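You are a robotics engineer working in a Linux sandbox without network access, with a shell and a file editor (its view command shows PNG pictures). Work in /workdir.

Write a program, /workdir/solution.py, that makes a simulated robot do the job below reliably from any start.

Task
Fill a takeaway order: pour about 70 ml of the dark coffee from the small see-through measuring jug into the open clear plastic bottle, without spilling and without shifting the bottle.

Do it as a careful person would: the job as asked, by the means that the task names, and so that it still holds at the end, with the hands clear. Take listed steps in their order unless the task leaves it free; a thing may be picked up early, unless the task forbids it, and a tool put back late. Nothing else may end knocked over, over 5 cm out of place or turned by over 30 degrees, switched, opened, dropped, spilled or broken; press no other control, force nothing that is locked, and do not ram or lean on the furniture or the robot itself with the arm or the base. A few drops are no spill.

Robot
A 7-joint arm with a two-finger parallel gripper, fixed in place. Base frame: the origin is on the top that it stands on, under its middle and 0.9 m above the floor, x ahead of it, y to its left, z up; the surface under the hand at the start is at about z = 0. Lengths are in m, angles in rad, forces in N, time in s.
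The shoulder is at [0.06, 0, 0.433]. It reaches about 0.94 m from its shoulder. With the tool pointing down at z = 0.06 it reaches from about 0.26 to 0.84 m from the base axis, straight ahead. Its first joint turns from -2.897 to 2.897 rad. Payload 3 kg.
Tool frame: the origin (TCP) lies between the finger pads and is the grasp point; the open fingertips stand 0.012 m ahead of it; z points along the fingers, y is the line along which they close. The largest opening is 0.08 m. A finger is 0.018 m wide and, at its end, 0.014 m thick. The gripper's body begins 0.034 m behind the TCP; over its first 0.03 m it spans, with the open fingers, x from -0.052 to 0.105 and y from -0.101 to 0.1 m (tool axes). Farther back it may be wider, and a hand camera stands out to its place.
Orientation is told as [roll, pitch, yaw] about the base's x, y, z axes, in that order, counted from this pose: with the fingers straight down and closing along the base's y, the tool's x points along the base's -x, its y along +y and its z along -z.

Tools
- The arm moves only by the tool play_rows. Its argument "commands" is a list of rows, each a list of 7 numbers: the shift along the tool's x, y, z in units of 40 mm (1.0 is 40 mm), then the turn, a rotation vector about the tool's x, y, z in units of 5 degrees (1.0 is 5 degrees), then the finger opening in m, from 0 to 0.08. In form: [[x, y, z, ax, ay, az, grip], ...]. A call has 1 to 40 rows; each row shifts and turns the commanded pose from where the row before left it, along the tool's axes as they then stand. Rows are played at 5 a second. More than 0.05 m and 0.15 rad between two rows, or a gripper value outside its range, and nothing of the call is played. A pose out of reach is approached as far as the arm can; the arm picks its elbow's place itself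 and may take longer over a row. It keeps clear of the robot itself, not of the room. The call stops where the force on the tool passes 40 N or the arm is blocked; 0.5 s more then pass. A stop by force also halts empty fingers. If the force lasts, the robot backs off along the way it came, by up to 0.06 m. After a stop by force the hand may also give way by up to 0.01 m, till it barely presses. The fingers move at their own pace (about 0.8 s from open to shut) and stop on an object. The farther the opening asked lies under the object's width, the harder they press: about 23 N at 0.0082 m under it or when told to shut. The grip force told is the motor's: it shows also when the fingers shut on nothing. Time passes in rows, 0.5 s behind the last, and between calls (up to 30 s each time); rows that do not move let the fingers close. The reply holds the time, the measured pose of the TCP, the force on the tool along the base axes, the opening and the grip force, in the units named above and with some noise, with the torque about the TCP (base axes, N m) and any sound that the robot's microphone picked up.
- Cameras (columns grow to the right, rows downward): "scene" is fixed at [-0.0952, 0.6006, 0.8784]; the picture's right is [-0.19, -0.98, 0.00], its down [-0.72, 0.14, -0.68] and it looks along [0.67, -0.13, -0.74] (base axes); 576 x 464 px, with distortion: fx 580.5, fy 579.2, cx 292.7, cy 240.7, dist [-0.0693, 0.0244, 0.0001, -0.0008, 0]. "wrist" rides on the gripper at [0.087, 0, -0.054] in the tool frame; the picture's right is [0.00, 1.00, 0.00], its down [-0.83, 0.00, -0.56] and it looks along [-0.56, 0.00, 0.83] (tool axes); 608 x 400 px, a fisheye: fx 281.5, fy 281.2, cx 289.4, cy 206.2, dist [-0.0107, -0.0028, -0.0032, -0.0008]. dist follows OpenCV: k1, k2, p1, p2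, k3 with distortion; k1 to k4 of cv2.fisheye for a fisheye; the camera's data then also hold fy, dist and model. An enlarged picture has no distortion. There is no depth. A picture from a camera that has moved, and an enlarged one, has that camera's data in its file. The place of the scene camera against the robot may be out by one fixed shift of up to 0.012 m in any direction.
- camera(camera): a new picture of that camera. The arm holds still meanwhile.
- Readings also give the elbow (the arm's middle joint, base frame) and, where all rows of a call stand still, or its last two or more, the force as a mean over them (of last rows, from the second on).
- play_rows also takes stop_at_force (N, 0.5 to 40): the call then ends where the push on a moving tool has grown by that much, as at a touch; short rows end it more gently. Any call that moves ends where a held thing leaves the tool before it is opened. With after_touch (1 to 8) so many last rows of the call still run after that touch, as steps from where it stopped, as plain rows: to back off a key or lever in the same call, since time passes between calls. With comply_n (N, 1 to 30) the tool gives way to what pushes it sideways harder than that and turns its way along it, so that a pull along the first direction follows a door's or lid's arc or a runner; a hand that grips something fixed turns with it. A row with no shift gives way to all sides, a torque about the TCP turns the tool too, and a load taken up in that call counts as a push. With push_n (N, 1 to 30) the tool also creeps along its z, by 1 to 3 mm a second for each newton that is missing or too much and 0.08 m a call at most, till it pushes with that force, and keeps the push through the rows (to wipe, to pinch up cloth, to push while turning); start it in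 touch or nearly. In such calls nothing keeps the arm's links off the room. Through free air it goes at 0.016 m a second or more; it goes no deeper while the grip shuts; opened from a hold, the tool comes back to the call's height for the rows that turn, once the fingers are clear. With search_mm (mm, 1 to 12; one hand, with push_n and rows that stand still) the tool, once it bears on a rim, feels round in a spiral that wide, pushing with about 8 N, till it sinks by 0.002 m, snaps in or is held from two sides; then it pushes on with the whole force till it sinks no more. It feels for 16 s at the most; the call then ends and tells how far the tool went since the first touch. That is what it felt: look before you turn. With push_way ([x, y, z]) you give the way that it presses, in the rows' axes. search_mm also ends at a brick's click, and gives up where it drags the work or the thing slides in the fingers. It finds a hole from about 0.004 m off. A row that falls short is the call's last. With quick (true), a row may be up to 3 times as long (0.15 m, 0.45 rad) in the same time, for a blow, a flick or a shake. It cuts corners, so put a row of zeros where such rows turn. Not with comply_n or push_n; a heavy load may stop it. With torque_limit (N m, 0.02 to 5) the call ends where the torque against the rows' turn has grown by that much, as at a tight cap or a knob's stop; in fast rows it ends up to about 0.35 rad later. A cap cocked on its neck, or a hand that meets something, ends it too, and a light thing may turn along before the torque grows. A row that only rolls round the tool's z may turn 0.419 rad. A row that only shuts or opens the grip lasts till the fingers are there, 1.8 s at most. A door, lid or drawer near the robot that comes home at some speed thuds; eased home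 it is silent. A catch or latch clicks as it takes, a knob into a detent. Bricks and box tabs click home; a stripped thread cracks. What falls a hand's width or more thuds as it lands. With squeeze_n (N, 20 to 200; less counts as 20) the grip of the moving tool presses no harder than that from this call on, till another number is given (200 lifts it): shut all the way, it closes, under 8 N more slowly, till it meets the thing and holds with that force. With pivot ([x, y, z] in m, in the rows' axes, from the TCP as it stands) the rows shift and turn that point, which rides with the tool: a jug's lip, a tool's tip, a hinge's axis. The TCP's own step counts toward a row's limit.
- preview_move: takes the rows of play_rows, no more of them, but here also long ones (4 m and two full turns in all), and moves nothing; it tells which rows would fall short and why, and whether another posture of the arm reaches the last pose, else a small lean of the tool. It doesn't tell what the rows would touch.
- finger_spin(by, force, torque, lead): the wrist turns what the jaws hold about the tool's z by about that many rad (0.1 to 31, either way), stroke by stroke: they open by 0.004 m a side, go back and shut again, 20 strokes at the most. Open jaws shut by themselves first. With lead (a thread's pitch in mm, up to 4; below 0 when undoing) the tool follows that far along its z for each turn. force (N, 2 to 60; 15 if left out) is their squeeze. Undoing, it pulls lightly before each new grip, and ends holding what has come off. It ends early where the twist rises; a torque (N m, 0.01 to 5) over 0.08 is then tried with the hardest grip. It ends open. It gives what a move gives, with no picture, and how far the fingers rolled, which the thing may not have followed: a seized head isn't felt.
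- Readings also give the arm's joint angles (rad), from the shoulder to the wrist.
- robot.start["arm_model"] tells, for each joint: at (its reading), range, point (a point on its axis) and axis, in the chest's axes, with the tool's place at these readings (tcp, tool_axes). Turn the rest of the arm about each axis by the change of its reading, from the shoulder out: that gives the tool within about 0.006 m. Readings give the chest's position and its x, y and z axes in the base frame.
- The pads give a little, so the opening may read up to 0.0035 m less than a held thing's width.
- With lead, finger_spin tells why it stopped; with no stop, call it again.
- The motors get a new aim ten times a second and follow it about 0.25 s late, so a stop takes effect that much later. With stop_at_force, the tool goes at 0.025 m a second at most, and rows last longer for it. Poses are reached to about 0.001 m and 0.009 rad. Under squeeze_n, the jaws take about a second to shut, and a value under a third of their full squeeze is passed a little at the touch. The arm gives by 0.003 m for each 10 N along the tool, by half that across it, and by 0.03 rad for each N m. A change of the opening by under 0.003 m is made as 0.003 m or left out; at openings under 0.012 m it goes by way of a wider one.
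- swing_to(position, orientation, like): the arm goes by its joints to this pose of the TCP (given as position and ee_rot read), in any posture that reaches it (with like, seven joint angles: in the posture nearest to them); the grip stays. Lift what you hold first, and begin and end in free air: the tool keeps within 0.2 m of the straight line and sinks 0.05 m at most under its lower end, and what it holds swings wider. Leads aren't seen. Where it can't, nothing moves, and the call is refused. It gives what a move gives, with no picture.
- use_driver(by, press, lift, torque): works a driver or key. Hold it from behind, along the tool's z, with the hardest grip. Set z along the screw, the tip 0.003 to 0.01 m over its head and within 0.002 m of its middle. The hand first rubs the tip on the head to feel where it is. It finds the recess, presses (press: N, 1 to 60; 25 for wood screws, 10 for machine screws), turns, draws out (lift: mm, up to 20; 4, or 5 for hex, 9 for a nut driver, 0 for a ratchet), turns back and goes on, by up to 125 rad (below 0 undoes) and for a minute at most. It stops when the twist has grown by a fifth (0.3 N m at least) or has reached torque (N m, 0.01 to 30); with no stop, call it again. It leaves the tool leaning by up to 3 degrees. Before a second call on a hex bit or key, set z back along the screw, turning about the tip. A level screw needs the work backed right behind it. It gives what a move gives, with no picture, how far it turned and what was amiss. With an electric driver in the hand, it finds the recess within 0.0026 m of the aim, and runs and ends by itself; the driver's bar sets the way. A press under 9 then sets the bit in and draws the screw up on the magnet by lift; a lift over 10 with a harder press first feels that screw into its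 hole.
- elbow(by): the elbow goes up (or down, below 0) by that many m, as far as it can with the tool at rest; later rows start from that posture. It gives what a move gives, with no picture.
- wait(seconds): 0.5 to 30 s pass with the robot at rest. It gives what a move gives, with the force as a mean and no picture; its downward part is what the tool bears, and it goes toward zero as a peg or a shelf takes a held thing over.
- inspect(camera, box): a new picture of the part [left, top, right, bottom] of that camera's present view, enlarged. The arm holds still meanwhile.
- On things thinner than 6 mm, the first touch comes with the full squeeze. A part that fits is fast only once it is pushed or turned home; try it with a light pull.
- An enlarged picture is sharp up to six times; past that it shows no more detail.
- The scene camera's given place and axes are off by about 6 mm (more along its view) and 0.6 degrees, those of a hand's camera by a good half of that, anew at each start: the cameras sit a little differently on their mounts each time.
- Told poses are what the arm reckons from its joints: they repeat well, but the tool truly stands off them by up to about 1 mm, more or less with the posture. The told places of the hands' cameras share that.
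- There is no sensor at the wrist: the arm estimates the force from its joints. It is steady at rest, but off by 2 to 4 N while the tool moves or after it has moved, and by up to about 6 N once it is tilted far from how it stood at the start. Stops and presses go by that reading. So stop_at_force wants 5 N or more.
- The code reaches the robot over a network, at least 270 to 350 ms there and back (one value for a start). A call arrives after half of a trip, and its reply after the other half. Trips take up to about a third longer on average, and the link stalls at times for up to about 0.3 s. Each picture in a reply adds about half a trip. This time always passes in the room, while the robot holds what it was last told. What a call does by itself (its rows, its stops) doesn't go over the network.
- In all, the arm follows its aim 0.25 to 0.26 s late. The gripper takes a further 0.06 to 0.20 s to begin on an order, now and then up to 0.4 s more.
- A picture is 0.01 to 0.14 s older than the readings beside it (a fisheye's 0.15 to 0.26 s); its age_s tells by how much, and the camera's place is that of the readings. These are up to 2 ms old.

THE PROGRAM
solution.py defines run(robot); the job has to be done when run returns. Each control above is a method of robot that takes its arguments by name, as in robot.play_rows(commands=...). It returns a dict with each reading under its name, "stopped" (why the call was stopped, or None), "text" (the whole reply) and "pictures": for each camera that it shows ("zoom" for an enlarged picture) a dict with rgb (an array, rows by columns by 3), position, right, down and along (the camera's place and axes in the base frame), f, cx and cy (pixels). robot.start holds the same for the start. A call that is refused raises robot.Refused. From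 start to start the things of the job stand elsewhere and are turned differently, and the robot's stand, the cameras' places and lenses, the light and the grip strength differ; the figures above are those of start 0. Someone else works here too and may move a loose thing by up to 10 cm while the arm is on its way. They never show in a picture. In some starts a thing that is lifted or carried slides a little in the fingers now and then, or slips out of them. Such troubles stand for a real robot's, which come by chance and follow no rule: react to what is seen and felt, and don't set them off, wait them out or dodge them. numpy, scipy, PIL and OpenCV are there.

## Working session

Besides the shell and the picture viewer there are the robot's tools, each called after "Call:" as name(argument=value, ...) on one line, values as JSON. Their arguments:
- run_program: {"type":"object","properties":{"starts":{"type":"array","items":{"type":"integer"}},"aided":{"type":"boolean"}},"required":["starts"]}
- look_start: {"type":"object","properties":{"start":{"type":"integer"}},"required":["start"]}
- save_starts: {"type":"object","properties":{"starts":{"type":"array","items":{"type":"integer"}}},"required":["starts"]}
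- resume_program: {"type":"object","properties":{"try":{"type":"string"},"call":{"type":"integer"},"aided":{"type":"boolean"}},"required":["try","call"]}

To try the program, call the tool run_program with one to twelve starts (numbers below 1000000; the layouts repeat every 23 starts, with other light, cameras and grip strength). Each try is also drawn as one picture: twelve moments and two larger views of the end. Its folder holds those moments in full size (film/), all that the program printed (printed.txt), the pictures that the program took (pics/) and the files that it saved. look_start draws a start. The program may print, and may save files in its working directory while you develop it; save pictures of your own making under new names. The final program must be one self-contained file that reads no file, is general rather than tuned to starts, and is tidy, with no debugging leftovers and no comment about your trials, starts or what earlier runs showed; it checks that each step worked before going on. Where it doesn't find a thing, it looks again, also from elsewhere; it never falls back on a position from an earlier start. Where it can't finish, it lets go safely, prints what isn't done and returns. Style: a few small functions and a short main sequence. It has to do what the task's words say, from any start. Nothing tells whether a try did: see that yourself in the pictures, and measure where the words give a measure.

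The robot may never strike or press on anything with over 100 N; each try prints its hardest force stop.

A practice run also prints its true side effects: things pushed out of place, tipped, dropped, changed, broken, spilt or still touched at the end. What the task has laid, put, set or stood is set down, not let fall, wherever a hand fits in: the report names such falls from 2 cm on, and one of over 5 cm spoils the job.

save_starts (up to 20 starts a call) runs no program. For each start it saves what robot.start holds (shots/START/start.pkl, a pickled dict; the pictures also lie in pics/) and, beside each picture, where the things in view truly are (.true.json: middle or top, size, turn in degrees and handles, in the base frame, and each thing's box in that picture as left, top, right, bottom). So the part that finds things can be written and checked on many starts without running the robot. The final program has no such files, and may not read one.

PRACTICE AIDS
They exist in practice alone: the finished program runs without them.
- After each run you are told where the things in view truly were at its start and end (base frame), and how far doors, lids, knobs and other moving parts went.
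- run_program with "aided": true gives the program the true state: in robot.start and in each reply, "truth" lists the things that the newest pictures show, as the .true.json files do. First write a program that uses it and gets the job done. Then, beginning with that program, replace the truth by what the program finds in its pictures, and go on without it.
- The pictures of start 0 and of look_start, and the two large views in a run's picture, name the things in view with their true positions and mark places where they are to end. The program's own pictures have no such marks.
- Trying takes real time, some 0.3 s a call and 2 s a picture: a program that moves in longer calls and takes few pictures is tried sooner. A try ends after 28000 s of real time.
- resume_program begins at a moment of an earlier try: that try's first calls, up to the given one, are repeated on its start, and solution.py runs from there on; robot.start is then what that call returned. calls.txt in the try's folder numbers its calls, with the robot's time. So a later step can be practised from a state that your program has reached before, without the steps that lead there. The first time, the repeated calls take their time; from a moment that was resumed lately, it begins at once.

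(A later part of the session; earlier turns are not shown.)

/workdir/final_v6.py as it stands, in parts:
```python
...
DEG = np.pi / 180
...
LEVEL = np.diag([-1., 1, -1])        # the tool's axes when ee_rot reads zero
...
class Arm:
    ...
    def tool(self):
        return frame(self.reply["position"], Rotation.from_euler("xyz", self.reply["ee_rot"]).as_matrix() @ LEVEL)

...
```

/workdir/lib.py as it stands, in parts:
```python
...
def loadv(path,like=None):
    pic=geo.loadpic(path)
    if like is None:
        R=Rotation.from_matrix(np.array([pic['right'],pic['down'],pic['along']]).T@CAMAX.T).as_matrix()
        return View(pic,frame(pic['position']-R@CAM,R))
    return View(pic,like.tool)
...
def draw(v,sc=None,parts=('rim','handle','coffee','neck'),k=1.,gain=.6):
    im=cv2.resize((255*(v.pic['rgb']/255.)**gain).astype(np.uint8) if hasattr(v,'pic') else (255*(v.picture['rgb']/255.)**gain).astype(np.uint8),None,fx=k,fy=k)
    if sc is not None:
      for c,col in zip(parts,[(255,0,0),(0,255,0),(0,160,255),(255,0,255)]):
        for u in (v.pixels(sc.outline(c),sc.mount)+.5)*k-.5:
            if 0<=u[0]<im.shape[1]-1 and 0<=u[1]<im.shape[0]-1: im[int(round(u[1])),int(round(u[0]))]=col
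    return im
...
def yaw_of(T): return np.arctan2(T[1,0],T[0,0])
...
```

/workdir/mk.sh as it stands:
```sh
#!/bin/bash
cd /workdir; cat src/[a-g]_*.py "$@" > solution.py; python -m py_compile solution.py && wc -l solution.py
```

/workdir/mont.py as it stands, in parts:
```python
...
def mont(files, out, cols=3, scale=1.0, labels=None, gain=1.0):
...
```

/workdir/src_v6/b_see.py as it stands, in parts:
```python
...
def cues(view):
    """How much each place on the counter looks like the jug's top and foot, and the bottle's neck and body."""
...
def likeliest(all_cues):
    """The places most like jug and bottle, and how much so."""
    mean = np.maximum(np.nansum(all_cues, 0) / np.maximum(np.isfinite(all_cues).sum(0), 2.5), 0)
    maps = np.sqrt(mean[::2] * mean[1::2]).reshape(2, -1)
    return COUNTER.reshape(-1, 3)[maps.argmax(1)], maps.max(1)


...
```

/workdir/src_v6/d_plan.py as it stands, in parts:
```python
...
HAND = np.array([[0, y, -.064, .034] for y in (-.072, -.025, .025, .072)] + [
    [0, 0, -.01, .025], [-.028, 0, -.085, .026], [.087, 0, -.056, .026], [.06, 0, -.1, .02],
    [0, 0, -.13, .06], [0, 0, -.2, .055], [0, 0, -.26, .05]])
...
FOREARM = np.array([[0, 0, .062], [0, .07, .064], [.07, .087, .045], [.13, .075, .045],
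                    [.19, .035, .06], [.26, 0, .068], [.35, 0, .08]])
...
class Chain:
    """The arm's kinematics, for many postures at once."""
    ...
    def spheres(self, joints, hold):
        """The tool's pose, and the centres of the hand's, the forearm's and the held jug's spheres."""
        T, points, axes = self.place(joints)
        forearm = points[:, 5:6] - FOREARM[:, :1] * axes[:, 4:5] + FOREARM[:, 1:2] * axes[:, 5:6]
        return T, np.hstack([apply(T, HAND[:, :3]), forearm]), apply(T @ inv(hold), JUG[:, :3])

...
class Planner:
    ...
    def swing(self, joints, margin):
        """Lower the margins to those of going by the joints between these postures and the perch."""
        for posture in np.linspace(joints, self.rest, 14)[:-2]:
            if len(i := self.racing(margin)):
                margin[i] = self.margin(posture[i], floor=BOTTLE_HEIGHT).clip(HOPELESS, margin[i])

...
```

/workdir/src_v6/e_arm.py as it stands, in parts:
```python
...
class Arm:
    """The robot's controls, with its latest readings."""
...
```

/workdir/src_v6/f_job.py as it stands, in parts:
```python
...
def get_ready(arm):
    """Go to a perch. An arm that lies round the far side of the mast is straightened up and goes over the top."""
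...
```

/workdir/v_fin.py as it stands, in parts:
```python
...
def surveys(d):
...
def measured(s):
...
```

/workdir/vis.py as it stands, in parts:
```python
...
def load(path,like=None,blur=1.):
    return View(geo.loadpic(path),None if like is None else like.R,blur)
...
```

View /workdir/viz/a.png

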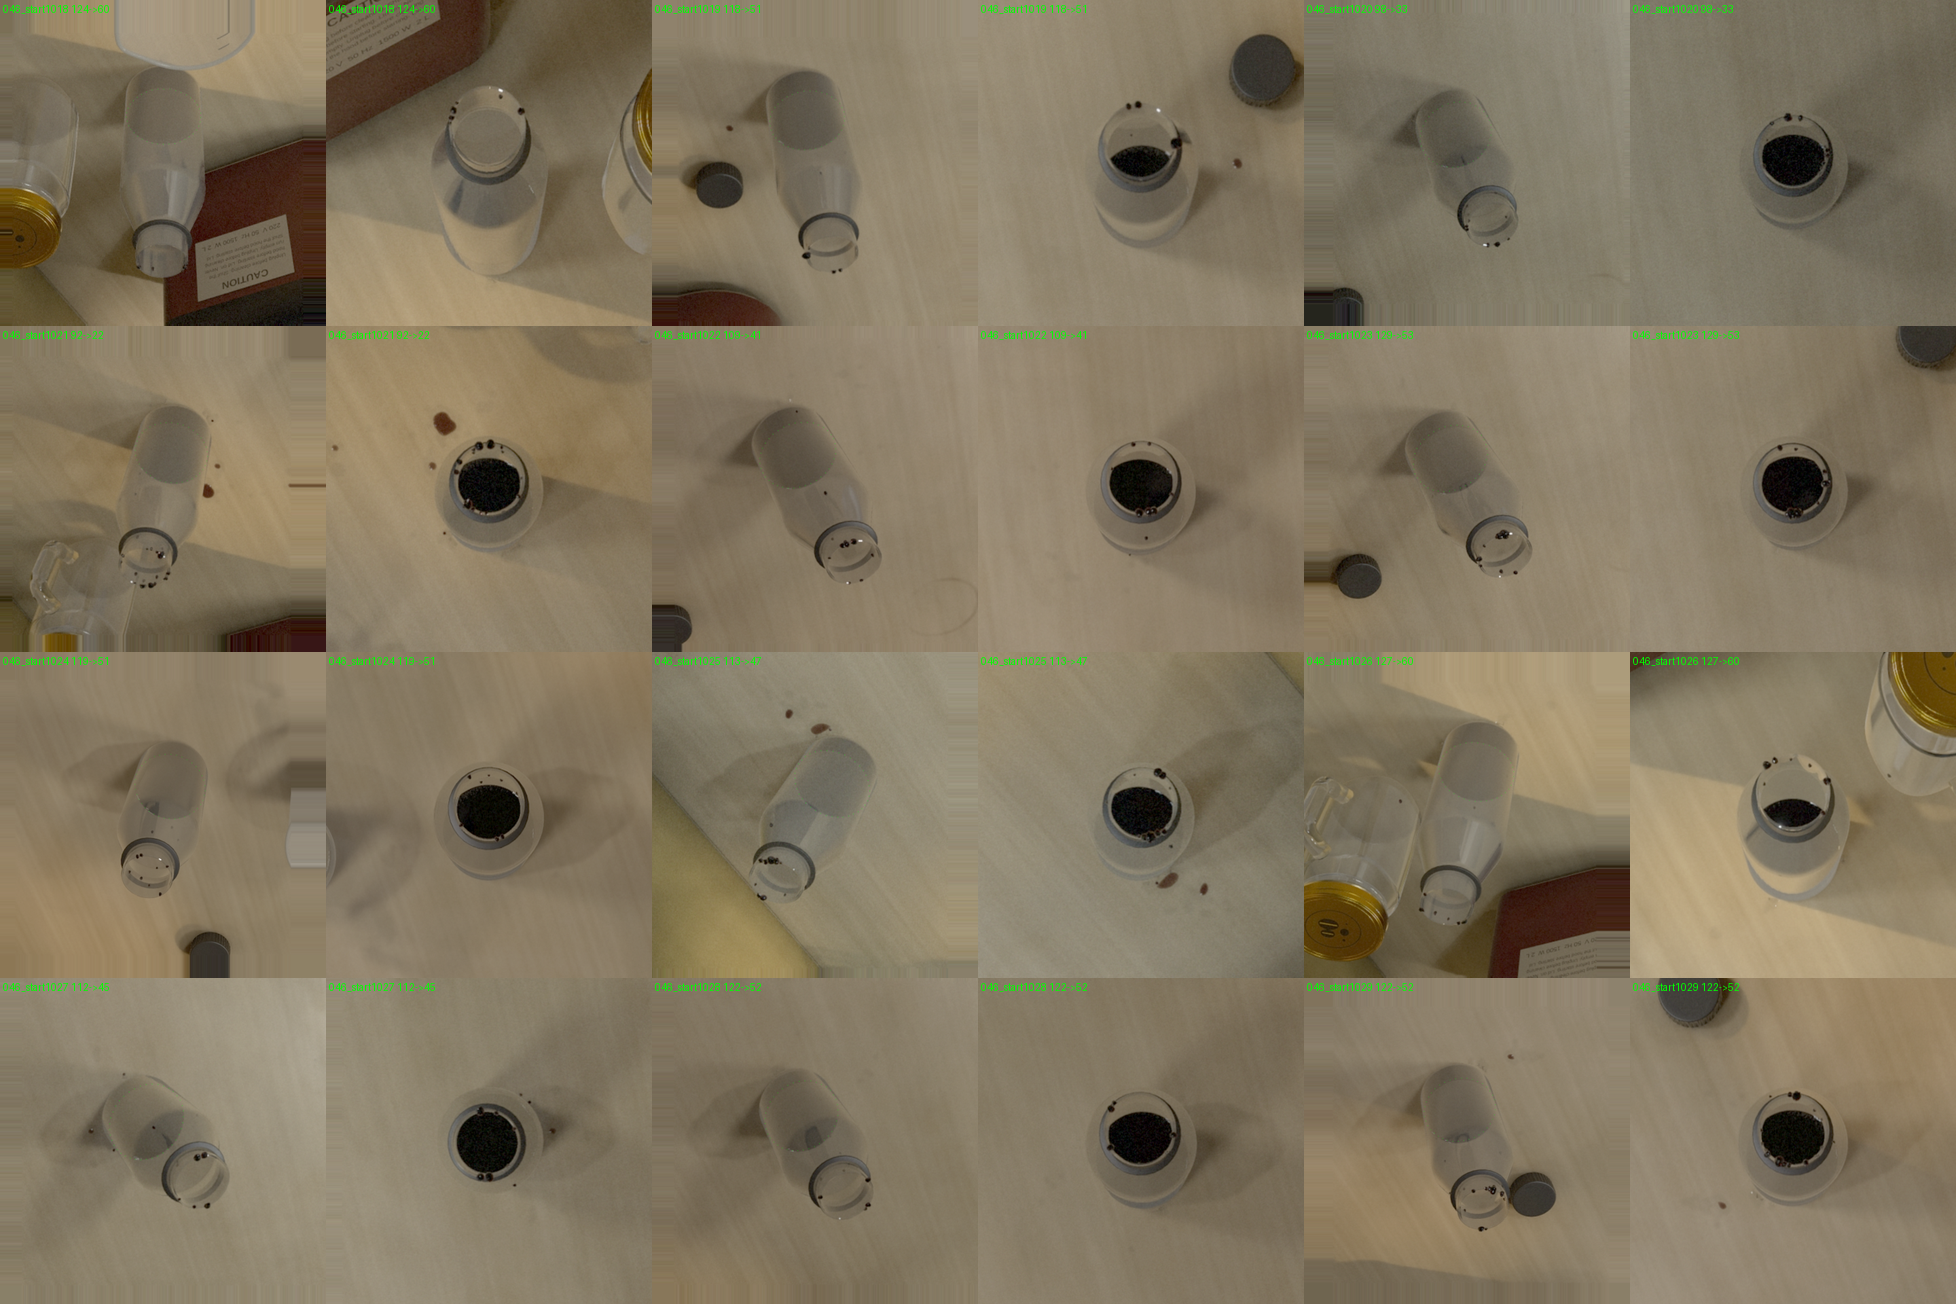

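```bash
cd /workdir; sed -n 25,125p runs/046_start1028/calls.txt | awk '{printf "%s:%s:%s ", $1,$2,$4} END {print ""}'; ls runs/046_start1028; cat v_raw.py; sed -n 1,60p runs/046_start1027/calls.txt | awk '{printf "%s:%s:%s ", $1,$2,$4} END {print ""}'
```

```text
25:43.8:swing_to 26:58.1:play_rows 27:59.6:swing_to 28:61.2:swing_to 29:62.7:swing_to 30:63.1:preview_move 31:65.0:play_rows 32:65.4:camera 33:67.5:play_rows 34:67.9:camera 35:70.3:play_rows 36:72.2:play_rows 37:72.7:camera 38:74.7:play_rows 39:75.0:camera 40:80.8:play_rows 41:81.2:camera 42:88.7:play_rows 43:89.0:camera 44:93.0:inspect 45:96.3:play_rows 46:96.6:camera 47:97.4:inspect 48:100.0:play_rows 49:100.3:camera 50:101.0:inspect 51:107.1:play_rows 52:107.6:camera 53:108.3:inspect 54:113.2:play_rows 55:113.5:camera 56:115.8:play_rows 57:116.2:camera 58:118.6:play_rows 59:118.9:camera 60:122.0:play_rows 61:122.3:camera 62:124.7:play_rows 63:125.0:camera 64:127.3:play_rows 65:136.0:play_rows 66:138.4:play_rows 67:138.8:camera 68:141.1:play_rows 69:142.7:play_rows 70:144.6:play_rows 71:147.3:play_rows 72:148.9:swing_to 73:150.6:swing_to 74:152.2:swing_to 75:154.2:swing_to 76:156.3:play_rows 77:156.7:camera 78:158.7:swing_to 79:159.1:camera 80:162.0:swing_to 81:162.4:camera 82:164.6:swing_to 83:164.9:camera 84:167.0:swing_to 85:167.3:camera 86:170.7:swing_to 87:171.1:inspect 88:173.9:swing_to 89:174.3:inspect 90:174.8:inspect 91:180.2:swing_to 92:180.6:camera 93:181.1:inspect 94:182.7:swing_to 95:183.0:camera 96:183.5:inspect 97:188.9:swing_to 98:201.7:play_rows 99:203.5:swing_to 100:205.3:swing_to 101:207.2:swing_to 102:207.5:preview_move 103:209.6:play_rows 104:210.0:camera 105:212.2:play_rows 106:212.6:camera 107:215.0:play_rows 108:216.6:play_rows 109:216.9:camera 110:218.9:play_rows 111:219.3:camera 112:220.1:inspect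 113:221.7:play_rows 114:222.0:camera 115:222.8:inspect 116:224.7:play_rows 117:225.0:camera 118:225.7:inspect 119:227.6:play_rows 120:227.9:camera 121:228.6:inspect 122:231.2:play_rows 123:231.6:camera 124:232.3:inspect 125:238.4:play_rows 
calls.txt
film
film.png
pics
printed.txt
solution.py
from lib import *
d=sys.argv[1]; a,b=int(sys.argv[2]),int(sys.argv[3]); kind=sys.argv[4] if len(sys.argv)>4 else 'wrist'
fs=[f for f in sorted(glob.glob(d+'/pics/*%s.png'%kind)) if a<=int(f.split('/')[-1][:3])<=b]
ims=[cv2.resize((255*(geo.loadpic(f)['rgb']/255.)**.6).astype(np.uint8),(608,400) if kind=='wrist' else (480,480)) for f in fs]
mont(ims,'viz/a.png',3 if len(ims)<=9 else 4,scale=1 if len(ims)<=9 else .78,labels=[f.split('/')[-1] for f in fs])
1:1.6:swing_to 2:4.0:swing_to 3:4.3:camera 4:7.3:swing_to 5:7.7:camera 6:10.1:swing_to 7:10.5:camera 8:12.8:swing_to 9:13.2:camera 10:15.5:swing_to 11:15.9:camera 12:21.6:swing_to 13:21.9:camera 14:25.0:swing_to 15:25.4:camera 16:30.9:swing_to 17:31.3:camera 18:33.7:swing_to 19:34.1:camera 20:37.5:swing_to 21:37.9:inspect 22:40.8:swing_to 23:41.2:inspect 24:41.8:inspect 25:47.2:swing_to 26:47.6:camera 27:48.1:inspect 28:50.3:swing_to 29:50.7:camera 30:51.2:inspect 31:56.8:swing_to 32:60.1:swing_to 33:60.5:camera 34:62.9:swing_to 35:63.3:camera 36:66.4:swing_to 37:66.8:camera 38:69.0:swing_to 39:69.4:camera 40:71.9:swing_to 41:72.3:camera 42:75.5:swing_to 43:75.8:camera 44:78.5:swing_to 45:78.9:inspect 46:81.3:swing_to 47:81.7:inspect 48:82.2:inspect 49:88.5:swing_to 50:88.8:camera 51:89.4:inspect 52:91.5:swing_to 53:91.9:camera 54:92.5:inspect 55:97.9:swing_to 56:112.7:play_rows 57:114.3:swing_to 58:116.0:swing_to 59:117.5:swing_to 60:118.0:preview_move 
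```

View /workdir/runs/046_start1028/film.png

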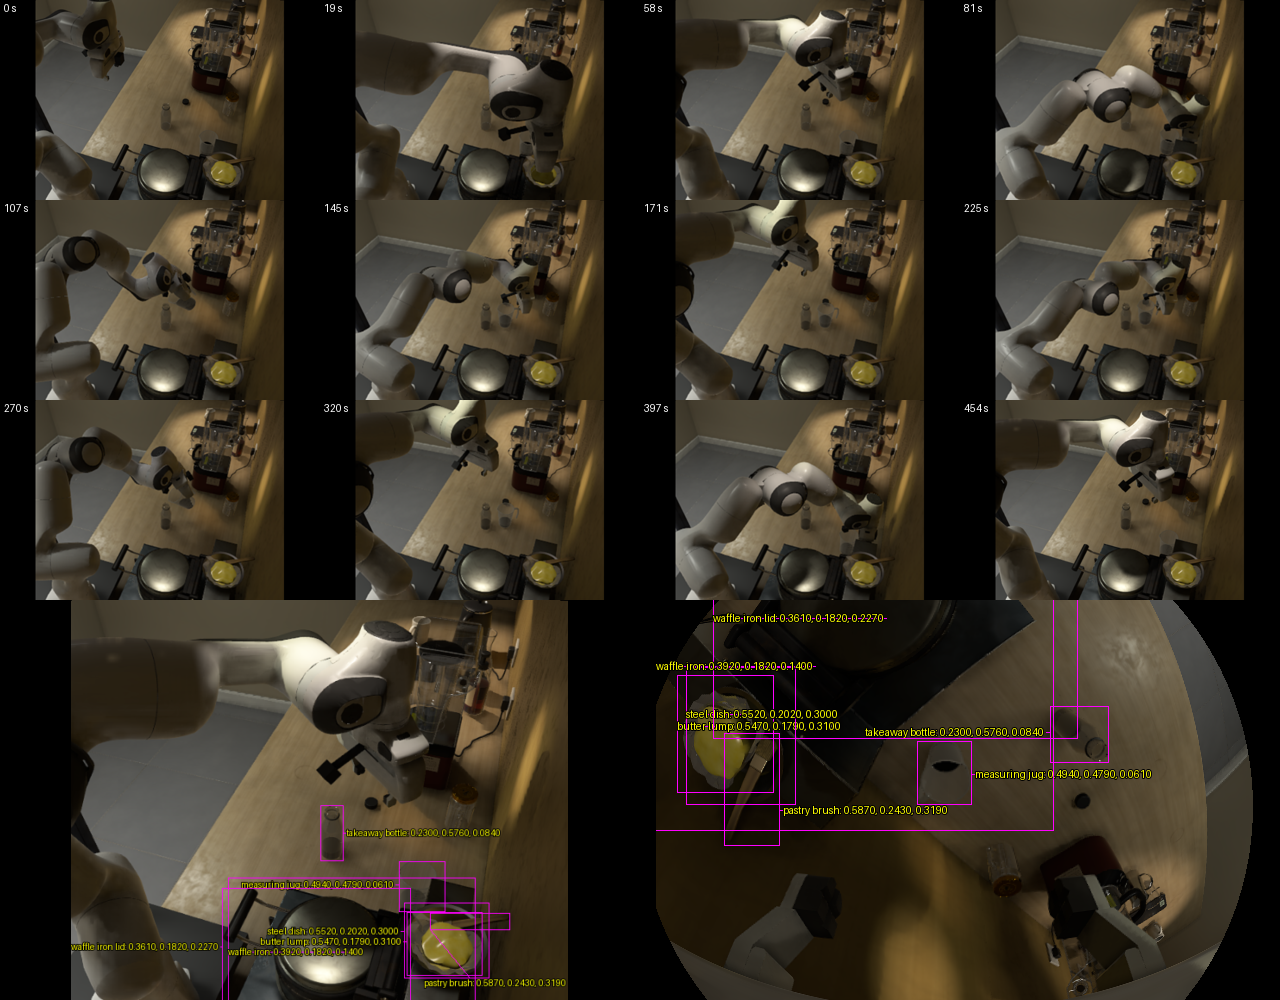

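```bash
cd /workdir; cat > solution.py <<'E'
def run(robot):
    print(robot.start.get("text")); print({k:v for k,v in robot.start.items() if k not in("pictures","text","truth","arm_model")})
E
```

```text
(no output)
```

Call:
resume_program(try="046_start1028", call=64)

```text
start 1028: the program ran to its end; ended at 126 s after 0 calls; force stops 0; side effects: jug tipped; jug is still touched; picture: runs/047_start1028/film.png
truly, at the start (base frame, m): measuring jug middle [0.493, 0.479, 0.061], turned 6.0 degrees; takeaway bottle middle [0.23, 0.576, 0.084], turned -53.0 degrees; waffle iron lid middle [0.361, 0.182, 0.227], turned to -0.0 degrees (shut 0.0, open 86.0)
truly, at the end (base frame, m): measuring jug middle [0.307, 0.616, 0.212], turned 25.0 degrees; takeaway bottle middle [0.23, 0.576, 0.084], turned -53.0 degrees; bottle cap middle [0.29, 0.79, 0.008], turned -90.0 degrees; jar lid middle [0.55, 0.79, 0.126], turned -90.0 degrees; blender speed dial middle [0.3, 0.971, 0.166], turned to 0.0 degrees (shut 0.0, open 120.0); jar mug middle [0.55, 0.772, 0.065], turned -90.0 degrees; waffle heat dial middle [0.182, 0.281, 0.064], turned to 0.0 degrees (shut 0.0, open 210.0); frothing disc middle [0.406, 1.007, 0.225], turned to 0.0 degrees (shut 0.0, open 360.0); blender jar middle [0.406, 1.023, 0.298], turned -90.0 degrees; drive coupling middle [0.406, 1.007, 0.175], turned to 0.0 degrees (shut 0.0, open 360.0); blender hood middle [0.389, 1.007, 0.395], turned to -0.0 degrees (shut 0.0, open 98.0); waffle iron lid middle [0.361, 0.182, 0.227], turned to -0.0 degrees (shut 0.0, open 86.0); blender lid middle [0.406, 1.007, 0.428], turned -90.0 degrees; blender middle [0.391, 1.007, 0.206], turned -90.0 degrees
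truly, parts that move: waffle iron lid turns from 0 (shut) to 86 (open) degrees: -0 at the start, -0 to -0 on the way, -0 at the end; waffle heat dial turns from 0 (shut) to 210 (open) degrees: 0 at the start, 0 to 0 on the way, 0 at the end; blender speed dial turns from 0 (shut) to 120 (open) degrees: 0 at the start, 0 to 0 on the way, 0 at the end; drive coupling turns from 0 (shut) to 360 (open) degrees: 0 at the start, 0 to 0 on the way, 0 at the end; frothing disc turns from 0 (shut) to 360 (open) degrees: 0 at the start, 0 to 0 on the way, 0 at the end; pulse key slides from 0 (shut) to 2 (open) mm: -0 at the start, -0 to -0 on the way, -0 at the end; blender hood turns from 0 (shut) to 98 (open) degrees: -0 at the start, -0 to -0 on the way, -0 at the end
time_s: 126.3
position: [0.2929, 0.608, 0.2732]
ee_rot: [0.04, -1.105, 0.445]
force: [-1.1, 0.7, -0.9]
torque: [-0.09, 0.14, -0.45]
grip_width: 0.0098
finger_force: 34.5
joint angles: [2.48, 1.211, -1.175, 2.213, 0.372, -0.129, 1.082]
elbow: [-0.1359, 0.249, 0.5149]
joints allow a turn about the tool's z of: [1.047, 0.0]
chest position: [0.0, -0.0, 0.4328]
chest axes: [[1.0, 0.0, 0.0], [0.0, 1.0, 0.0], [0.0, 0.0, 1.0]]
{'stopped': None, 'time_s': 126.3, 'position': [0.2929, 0.608, 0.2732], 'ee_rot': [0.04, -1.105, 0.445], 'force': [-1.1, 0.7, -0.9], 'torque': [-0.09, 0.14, -0.45], 'grip_width': 0.0098, 'finger_force': 34.5, 'joint angles': [2.48, 1.211, -1.175, 2.213, 0.372, -0.129, 1.082], 'elbow': [-0.1359, 0.249, 0.5149], "joints allow a turn about the tool's z of": [1.047, 0.0], 'chest position': [0.0, -0.0, 0.4328], 'chest axes': [[1.0, 0.0, 0.0], [0.0, 1.0, 0.0], [0.0, 0.0, 1.0]]}
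```

Call:
resume_program(try="046_start1028", call=62)

```text
start 1028: the program ran to its end; ended at 124 s after 0 calls; force stops 0; side effects: jug tipped; jug is still touched; picture: runs/048_start1028/film.png
truly, at the start (base frame, m): measuring jug middle [0.493, 0.479, 0.061], turned 6.0 degrees; takeaway bottle middle [0.23, 0.576, 0.084], turned -53.0 degrees; waffle iron lid middle [0.361, 0.182, 0.227], turned to -0.0 degrees (shut 0.0, open 86.0)
truly, at the end (base frame, m): measuring jug middle [0.307, 0.616, 0.212], turned 25.0 degrees; takeaway bottle middle [0.23, 0.576, 0.084], turned -53.0 degrees; bottle cap middle [0.29, 0.79, 0.008], turned -90.0 degrees; jar lid middle [0.55, 0.79, 0.126], turned -90.0 degrees; blender speed dial middle [0.3, 0.971, 0.166], turned to 0.0 degrees (shut 0.0, open 120.0); jar mug middle [0.55, 0.772, 0.065], turned -90.0 degrees; waffle heat dial middle [0.182, 0.281, 0.064], turned to 0.0 degrees (shut 0.0, open 210.0); frothing disc middle [0.406, 1.007, 0.225], turned to 0.0 degrees (shut 0.0, open 360.0); blender jar middle [0.406, 1.023, 0.298], turned -90.0 degrees; drive coupling middle [0.406, 1.007, 0.175], turned to 0.0 degrees (shut 0.0, open 360.0); blender hood middle [0.389, 1.007, 0.395], turned to -0.0 degrees (shut 0.0, open 98.0); waffle iron lid middle [0.361, 0.182, 0.227], turned to -0.0 degrees (shut 0.0, open 86.0); blender lid middle [0.406, 1.007, 0.428], turned -90.0 degrees; blender middle [0.391, 1.007, 0.206], turned -90.0 degrees
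truly, parts that move: waffle iron lid turns from 0 (shut) to 86 (open) degrees: -0 at the start, -0 to -0 on the way, -0 at the end; waffle heat dial turns from 0 (shut) to 210 (open) degrees: 0 at the start, 0 to 0 on the way, 0 at the end; blender speed dial turns from 0 (shut) to 120 (open) degrees: 0 at the start, 0 to 0 on the way, 0 at the end; drive coupling turns from 0 (shut) to 360 (open) degrees: 0 at the start, 0 to 0 on the way, 0 at the end; frothing disc turns from 0 (shut) to 360 (open) degrees: 0 at the start, 0 to 0 on the way, 0 at the end; pulse key slides from 0 (shut) to 2 (open) mm: -0 at the start, -0 to -0 on the way, -0 at the end; blender hood turns from 0 (shut) to 98 (open) degrees: -0 at the start, -0 to -0 on the way, -0 at the end
time_s: 123.6
position: [0.2929, 0.608, 0.2732]
ee_rot: [0.04, -1.105, 0.445]
force: [-1.1, 0.7, -0.9]
torque: [-0.08, 0.15, -0.45]
grip_width: 0.0098
finger_force: 34.5
joint angles: [2.48, 1.211, -1.175, 2.213, 0.372, -0.129, 1.082]
elbow: [-0.1359, 0.249, 0.5149]
joints allow a turn about the tool's z of: [1.047, 0.0]
chest position: [0.0, -0.0, 0.4328]
chest axes: [[1.0, 0.0, 0.0], [0.0, 1.0, 0.0], [0.0, 0.0, 1.0]]
{'stopped': None, 'time_s': 123.6, 'position': [0.2929, 0.608, 0.2732], 'ee_rot': [0.04, -1.105, 0.445], 'force': [-1.1, 0.7, -0.9], 'torque': [-0.08, 0.15, -0.45], 'grip_width': 0.0098, 'finger_force': 34.5, 'joint angles': [2.48, 1.211, -1.175, 2.213, 0.372, -0.129, 1.082], 'elbow': [-0.1359, 0.249, 0.5149], "joints allow a turn about the tool's z of": [1.047, 0.0], 'chest position': [0.0, -0.0, 0.4328], 'chest axes': [[1.0, 0.0, 0.0], [0.0, 1.0, 0.0], [0.0, 0.0, 1.0]]}
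```

```bash
cd /workdir; cp final_v6.py solution.py; OMP_NUM_THREADS=1 python - <<'E'
from lib import *
d='runs/046_start1028'
for f in sorted(glob.glob(d+'/pics/*wrist.png')):
    n=int(f.split('/')[-1][:3])
    if 14<n<34:
        v=loadv(f); print(f.split('/')[-1],v.tool[:3,3]*1000,Rotation.from_matrix(v.tool[:3,:3]@LEVEL).as_euler('xyz')/DEG)
E
```

```text
015_wrist.png [506.103 144.93  500.814] [-0.213  0.123 17.98 ]
017_wrist.png [440.215 274.623 500.591] [ 0.054  0.006 36.039]
026_wrist.png [407.403 395.148 499.   ] [   0.028   28.309 -131.247]
029_wrist.png [205.426 479.167 498.725] [  -0.029   27.947 -107.206]
```

```bash
cd /workdir; OMP_NUM_THREADS=1 python - <<'E'
from lib import *
st=pickle.load(open(glob.glob('shots/*/start.pkl')[0],'rb')); ch=Chain(st); print(ch.range)
J=np.array([[2.48, 1.211, -1.175, 2.213, 0.372, -0.129, 1.082]])
T,arm,_=ch.spheres(J,np.eye(4)); print(T[0])
D=norm(arm[0,:11,None]-arm[0,None,11:],axis=-1)-HAND[:,3:]-FOREARM[:,2]; print((D*1000).round())
# all logged postures: smallest joint 6
A=[]
for d in sorted(glob.glob('runs/0[234]*')):
    try: L=pickle.load(open(d+'/log.pkl','rb'))
    except Exception: continue
    for e in L:
        if e[0]=='call' and e[1]=='play_rows' and 'joint angles' in e[2]: A.append((e[2]['joint angles'],d))
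J=np.array([a for a,_ in A]); i=np.argsort(J[:,5])[:40]
for k in i[::2]: print(J[k],A[k][1])
print(len(J),np.percentile(J[:,5],[1,5,25,50]))
E
```

```text
[[-2.862 -1.728 -2.862  0.105 -2.862 -0.576 -3.648]
 [ 2.862  1.728  2.862  3.037  2.862  3.124  2.077]]
[[-0.405 -0.462  0.789  0.294]
 [-0.192  0.886  0.421  0.608]
 [-0.894  0.019 -0.447  0.274]
 [ 0.     0.     0.     1.   ]]
[[ 53.  80. 166. 214. 244. 300. 378.]
 [ 62.  79. 162. 211. 243. 300. 377.]
 [ 85.  92. 168. 215. 249. 306. 381.]
 [115. 114. 182. 227. 261. 317. 389.]
 [129. 138. 221. 272. 307. 365. 441.]
 [ 72.  95. 169. 212. 239. 293. 367.]
 [ 88.  68. 153. 211. 257. 322. 398.]
 [ 52.  40. 122. 176. 218. 282. 357.]
 [ -5.  12.  83. 125. 155. 211. 286.]
 [-29.  -6.  40.  71.  93. 147. 222.]
 [ -9.  10.  24.  33.  44.  94. 167.]]
[ 1.396  0.726 -0.204  2.15  -1.136 -0.351 -2.395] runs/039_start242
[ 1.388  0.709 -0.195  2.157 -1.145 -0.34  -2.384] runs/039_start242
[ 1.169  0.73   0.141  2.279 -0.339 -0.288 -3.241] runs/039_start242
[ 1.114  0.604  0.182  2.381 -0.346 -0.264 -3.239] runs/039_start242
[ 1.145  0.67   0.166  2.302 -0.356 -0.248 -3.225] runs/039_start242
[ 1.749  0.447 -0.215  2.634 -0.016 -0.223 -2.827] runs/039_start238
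[ 0.986  0.469  0.312  2.429 -0.353 -0.152 -3.234] runs/039_start242
[ 1.286  1.164 -0.232  1.365 -0.939 -0.098 -1.925] runs/036_start230
[ 1.267  1.121 -0.202  1.398 -0.941 -0.084 -1.946] runs/036_start230
[ 1.262  1.108 -0.192  1.407 -0.942 -0.077 -1.955] runs/036_start230
[ 1.316  0.805 -0.213  1.468 -2.365 -0.059 -0.604] runs/037_start230
[ 1.497  1.286 -0.518  1.161 -1.347 -0.033 -1.093] runs/044_start1012
[ 1.18   1.183 -0.044  1.131 -2.449  0.021 -0.588] runs/037_start230
[ 1.162  1.127 -0.019  1.187 -2.445  0.03  -0.613] runs/037_start230
[ 0.115  0.969  1.358  2.283  1.204  0.031 -2.4  ] runs/045_start245
[ 1.176  1.18  -0.035  1.136 -2.463  0.035 -0.581] runs/037_start230
[ 0.051  1.047  1.386  2.302  1.203  0.044 -2.471] runs/045_start245
[ 0.51   0.456  0.709  2.377 -1.04   0.045 -2.704] runs/039_start242
[ 1.543  1.173 -0.543  1.353 -1.332  0.045 -1.016] runs/044_start1012
[ 1.346  1.276 -0.314  1.084 -1.218  0.049 -1.433] runs/044_start1012
2398 [0.021 0.239 0.642 0.927]
```

```bash
cd /workdir; cat > x_self.py <<'E'


def run(robot):
    np.set_printoptions(precision=2, suppress=True, linewidth=200)
    arm = Arm(robot); get_ready(arm)
    for j7 in np.arange(-3.5, 2.01, .5):
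        out = []
        for j6 in (.4, .2, .1, 0, -.1, -.2, -.3, -.4, -.5):
            want = np.array([1.2, -.1, 0, 1.6, 0, j6, j7])
            try:
                arm.swing(want); off = abs(np.array(arm.reply["joint angles"]) - want).max()
            except Trouble as t:
                off = 9; print(t)
            out.append(off)
            if off > .1: print(np.array(arm.reply["joint angles"])); break
        print(j7, np.array(out))
E
./mk.sh x_self.py
```

```text
1043 solution.py
```

Call:
run_program(starts=[0], aided=true)

```text
start 0: the program ran to its end; ended at 103 s after 71 calls; force stops 0; side effects: none; picture: runs/049_start0/film.png
truly, at the start (base frame, m): measuring jug middle [0.397, 0.777, 0.061], turned 177.0 degrees; takeaway bottle middle [0.515, 0.65, 0.084], turned -141.0 degrees; waffle iron lid middle [0.361, 0.232, 0.227], turned to -0.0 degrees (shut 0.0, open 86.0); butter lump middle [0.547, 0.229, 0.31], turned -90.0 degrees; steel dish middle [0.552, 0.252, 0.3], turned -90.0 degrees; pastry brush middle [0.587, 0.293, 0.319], turned 12.0 degrees; waffle heat dial middle [0.182, 0.331, 0.064], turned to 0.0 degrees (shut 0.0, open 210.0); waffle iron middle [0.392, 0.232, 0.14], turned -90.0 degrees
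truly, at the end (base frame, m): measuring jug middle [0.397, 0.777, 0.061], turned 177.0 degrees; takeaway bottle middle [0.515, 0.65, 0.084], turned -141.0 degrees
truly, parts that move: waffle iron lid turns from 0 (shut) to 86 (open) degrees: -0 at the start, -0 to -0 on the way, -0 at the end; waffle heat dial turns from 0 (shut) to 210 (open) degrees: 0 at the start, 0 to 0 on the way, 0 at the end
-3.5 [0.1  0.09 0.08 0.09 0.07 0.07 0.06 0.05 0.06]
-3.0 [0.08 0.08 0.08 0.08 0.07 0.05 0.03 0.01 0.02]
-2.5 [0.   0.01 0.01 0.01 0.01 0.   0.01 0.01 0.02]
-2.0 [0.01 0.01 0.01 0.02 0.02 0.06 0.06 0.05 0.05]
[ 1.25 -0.1  -0.02  1.6   0.11 -0.2  -1.61]
-1.5 [0.05 0.06 0.06 0.05 0.08 0.11]
[ 1.03 -0.1   0.16  1.6   0.04  0.4  -1.03]
-1.0 [0.17]
-0.5 [0.05 0.06 0.06 0.06 0.05 0.05 0.04 0.04 0.04]
[ 1.09 -0.1   0.1   1.6   0.04  0.4  -0.03]
0.0 [0.11]
[ 1.04 -0.1   0.15  1.6   0.04  0.41  0.47]
0.5 [0.16]
[ 1.27 -0.1  -0.04  1.6   0.12 -0.2   0.88]
1.0 [0.04 0.05 0.05 0.06 0.09 0.12]
1.5 [0.07 0.08 0.08 0.08 0.07 0.08 0.06 0.07 0.07]
[ 1.03 -0.1   0.16  1.6   0.04  0.4   1.97]
2.0 [0.17]
```

```bash
cd /workdir; cp final_v6.py solution.py; ls runs | tail -2
```

```text
048_start1028
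049_start0
```

```bash
cd /workdir; cat > t_1027.py <<'E'
from v_fin import *
S=surveys(sys.argv[1]); ims=[]; lab=[]
for s in S[:2]:
    wide=s[0]; pl,lk=likeliest([cues(v) for v in wide]); print(len(wide),pl,lk)
    for k in range(3):
        sc,q,b,e=measured(s); print(q,sc.jug[:2,3],sc.bottle,sc.ml,yaw_of(sc.jug)/DEG,sc.mount*1000)
    for v in (s[3],b,e): ims.append(draw(v,sc,k=480/v.image.shape[0])); lab.append('')
mont(ims,'viz/a.png',3,labels=lab)
E
OMP_NUM_THREADS=1 python t_1027.py runs/046_start1027
```

```text
9 [[0.478 0.44  0.   ]
 [0.173 0.525 0.   ]] [0.861 0.484]
[0.416 0.448 0.565 0.92  0.599 0.699 0.18  0.172] [0.472 0.447] [0.163 0.529 0.   ] 107.79416666666667 -139.99002696888672 [ 1.159  4.529 -0.771 -8.001 -4.662  0.457]
[0.398 0.444 0.569 0.92  0.6   0.693 0.226 0.208] [0.472 0.447] [0.163 0.529 0.   ] 108.03216666666667 -141.04419872095497 [ 1.59   4.327 -0.921 -8.524 -5.332  0.832]
[0.495 0.443 0.575 0.917 0.602 0.684 0.199 0.18 ] [0.472 0.447] [0.163 0.529 0.   ] 113.66483333333335 -139.70504629875842 [ 0.904  3.821 -2.304 -7.648 -3.281 -2.975]
6 [[0.478 0.44  0.   ]
 [0.173 0.525 0.   ]] [0.834 0.503]
[0.455 0.448 0.586 0.918 0.607 0.7   0.202 0.17 ] [0.471 0.447] [0.163 0.529 0.   ] 111.76083333333334 -140.7724206847709 [ 0.937  4.052 -1.855 -8.187 -3.5   -0.89 ]
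[0.452 0.448 0.589 0.919 0.607 0.701 0.185 0.188] [0.471 0.447] [0.163 0.529 0.   ] 111.56250000000001 -139.9811148530631 [ 0.948  4.129 -1.746 -8.138 -3.606 -0.701]
[0.503 0.45  0.59  0.917 0.607 0.698 0.171 0.221] [0.471 0.447] [0.163 0.529 0.   ] 113.66483333333335 -139.41475250526005 [ 0.891  3.895 -2.083 -8.058 -3.377 -1.902]
```

View /workdir/viz/a.png

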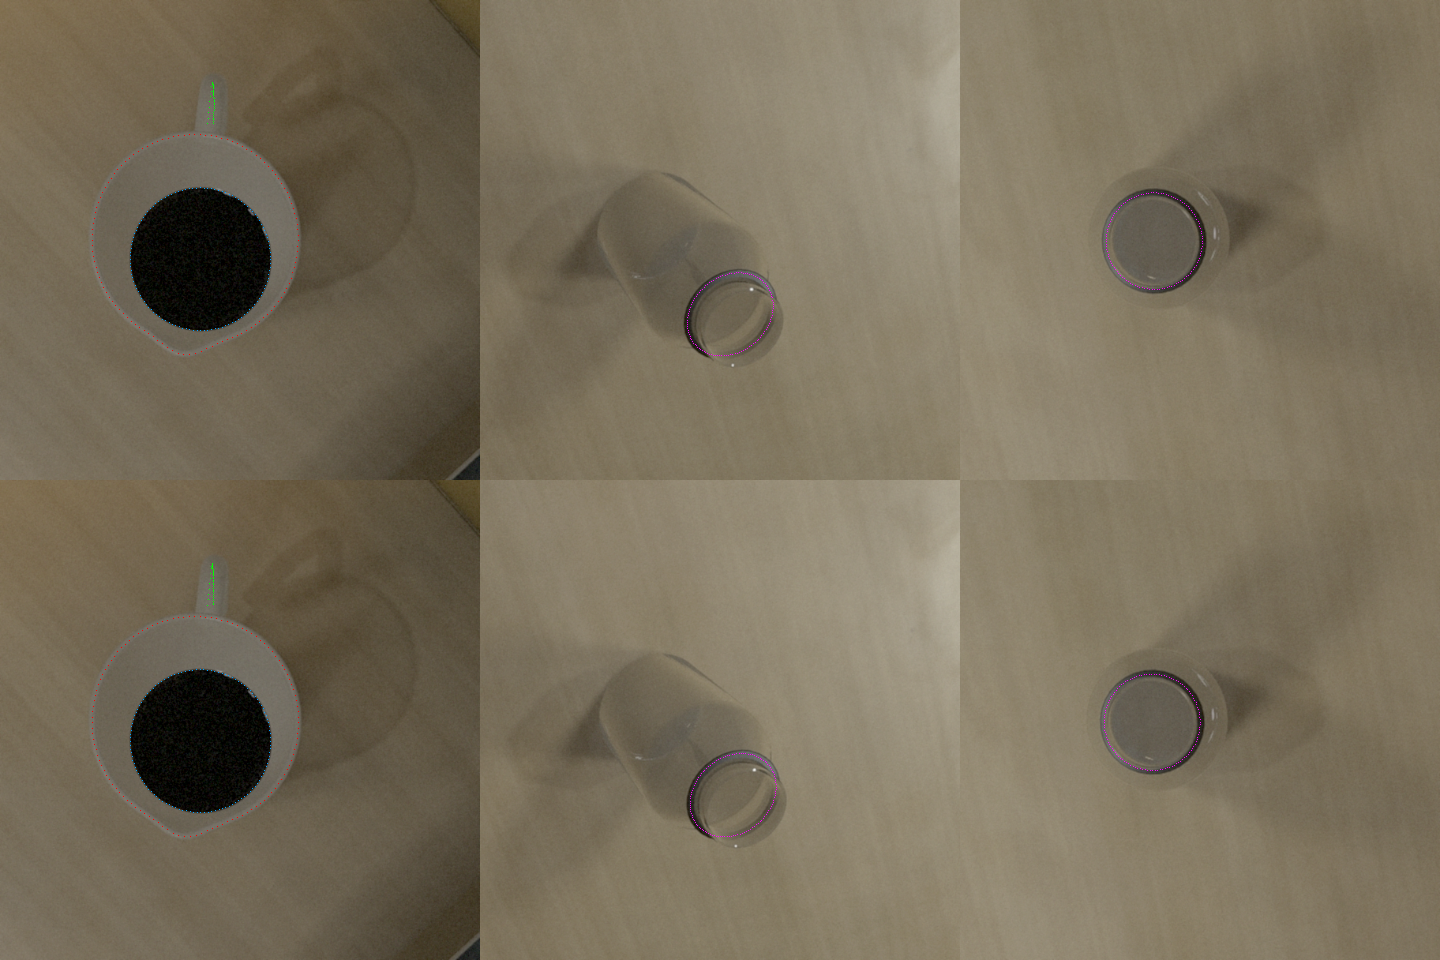

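```bash
cd /workdir; sed -n 1,40p trueroom.py; ls shots | tr '\n' ' '; cat runs/046_start1027/pics/000_wrist.json; ls runs/046_start1027/pics | head -30
```

```text
import numpy as np, geo
WY={0:.232,1:.232,2:.182,3:.132,4:.182,5:.182,6:.132,7:None,8:.182,9:.132,10:.232,11:.132,12:.182,13:.182,14:.132,15:.132,16:.182,17:.132,18:.182,19:.132,20:.182,21:.182,22:.132}
def true_height(s,X,Y):
    w=WY[s%23]
    if w is None:
        c,sn=np.cos(np.pi/4),np.sin(np.pi/4); dx,dy=X-.476,Y+.077
        X,Y=.392+c*dx-sn*dy,sn*dx+c*dy
    else: Y=Y-w
    H=np.zeros_like(X)
    def box(x0,x1,y0,y1,h): H[(X>x0)&(X<x1)&(Y>y0)&(Y<y1)&(H<h)]=h
    def cyl(x,y,r,h): H[(np.hypot(X-x,Y-y)<r)&(H<h)]=h
    box(.19,.594,-.17,.17,.115); box(.47,.594,-.17,.17,.28); cyl(.55,.02,.085,.36); cyl(.36,0,.125,.26); box(.15,.26,-.06,.06,.25)
    box(.28,.52,.72,.93,.47); cyl(.55,.605,.04,.135); box(.54,.56,.52,.6,.1); cyl(.29,.608,.019,.016); box(.645,9,-9,9,2)
    return H
def true_things(s):
    T=geo.truth(s); j=T['measuring jug']; az=np.radians(j['yaw'])+np.pi
    return np.array([j['centre'][0]+.016*np.cos(az),j['centre'][1]+.016*np.sin(az),az]),np.array(T['takeaway bottle']['centre'][:2])
0 1 10 1010 11 12 13 14 15 16 17 18 19 2 20 21 22 23 24 25 26 27 28 29 3 30 31 32 33 34 35 36 37 38 39 4 5 6 7 8 9 {"position": [0.2966, 0.1223, 0.5357], "right": [0.0055, 1.0, -0.0062], "down": [0.8273, -0.001, 0.5618], "along": [0.5618, -0.0082, -0.8273], "f": 281.5, "cx": 289.4, "cy": 206.2, "fy": 281.2, "dist": [-0.0107, -0.0028, -0.0032, -0.0008], "model": "fisheye", "age_s": 0.228}000_scene.json
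000_scene.png
000_wrist.json
000_wrist.png
003_wrist.json
003_wrist.png
006_wrist.json
006_wrist.png
008_wrist.json
008_wrist.png
011_wrist.json
011_wrist.png
013_wrist.json
013_wrist.png
016_wrist.json
016_wrist.png
018_wrist.json
018_wrist.png
021_wrist.json
021_wrist.png
023_wrist.json
023_wrist.png
026_zoom.json
026_zoom.png
028_zoom.json
028_zoom.png
029_zoom.json
029_zoom.png
032_wrist.json
032_wrist.png
```

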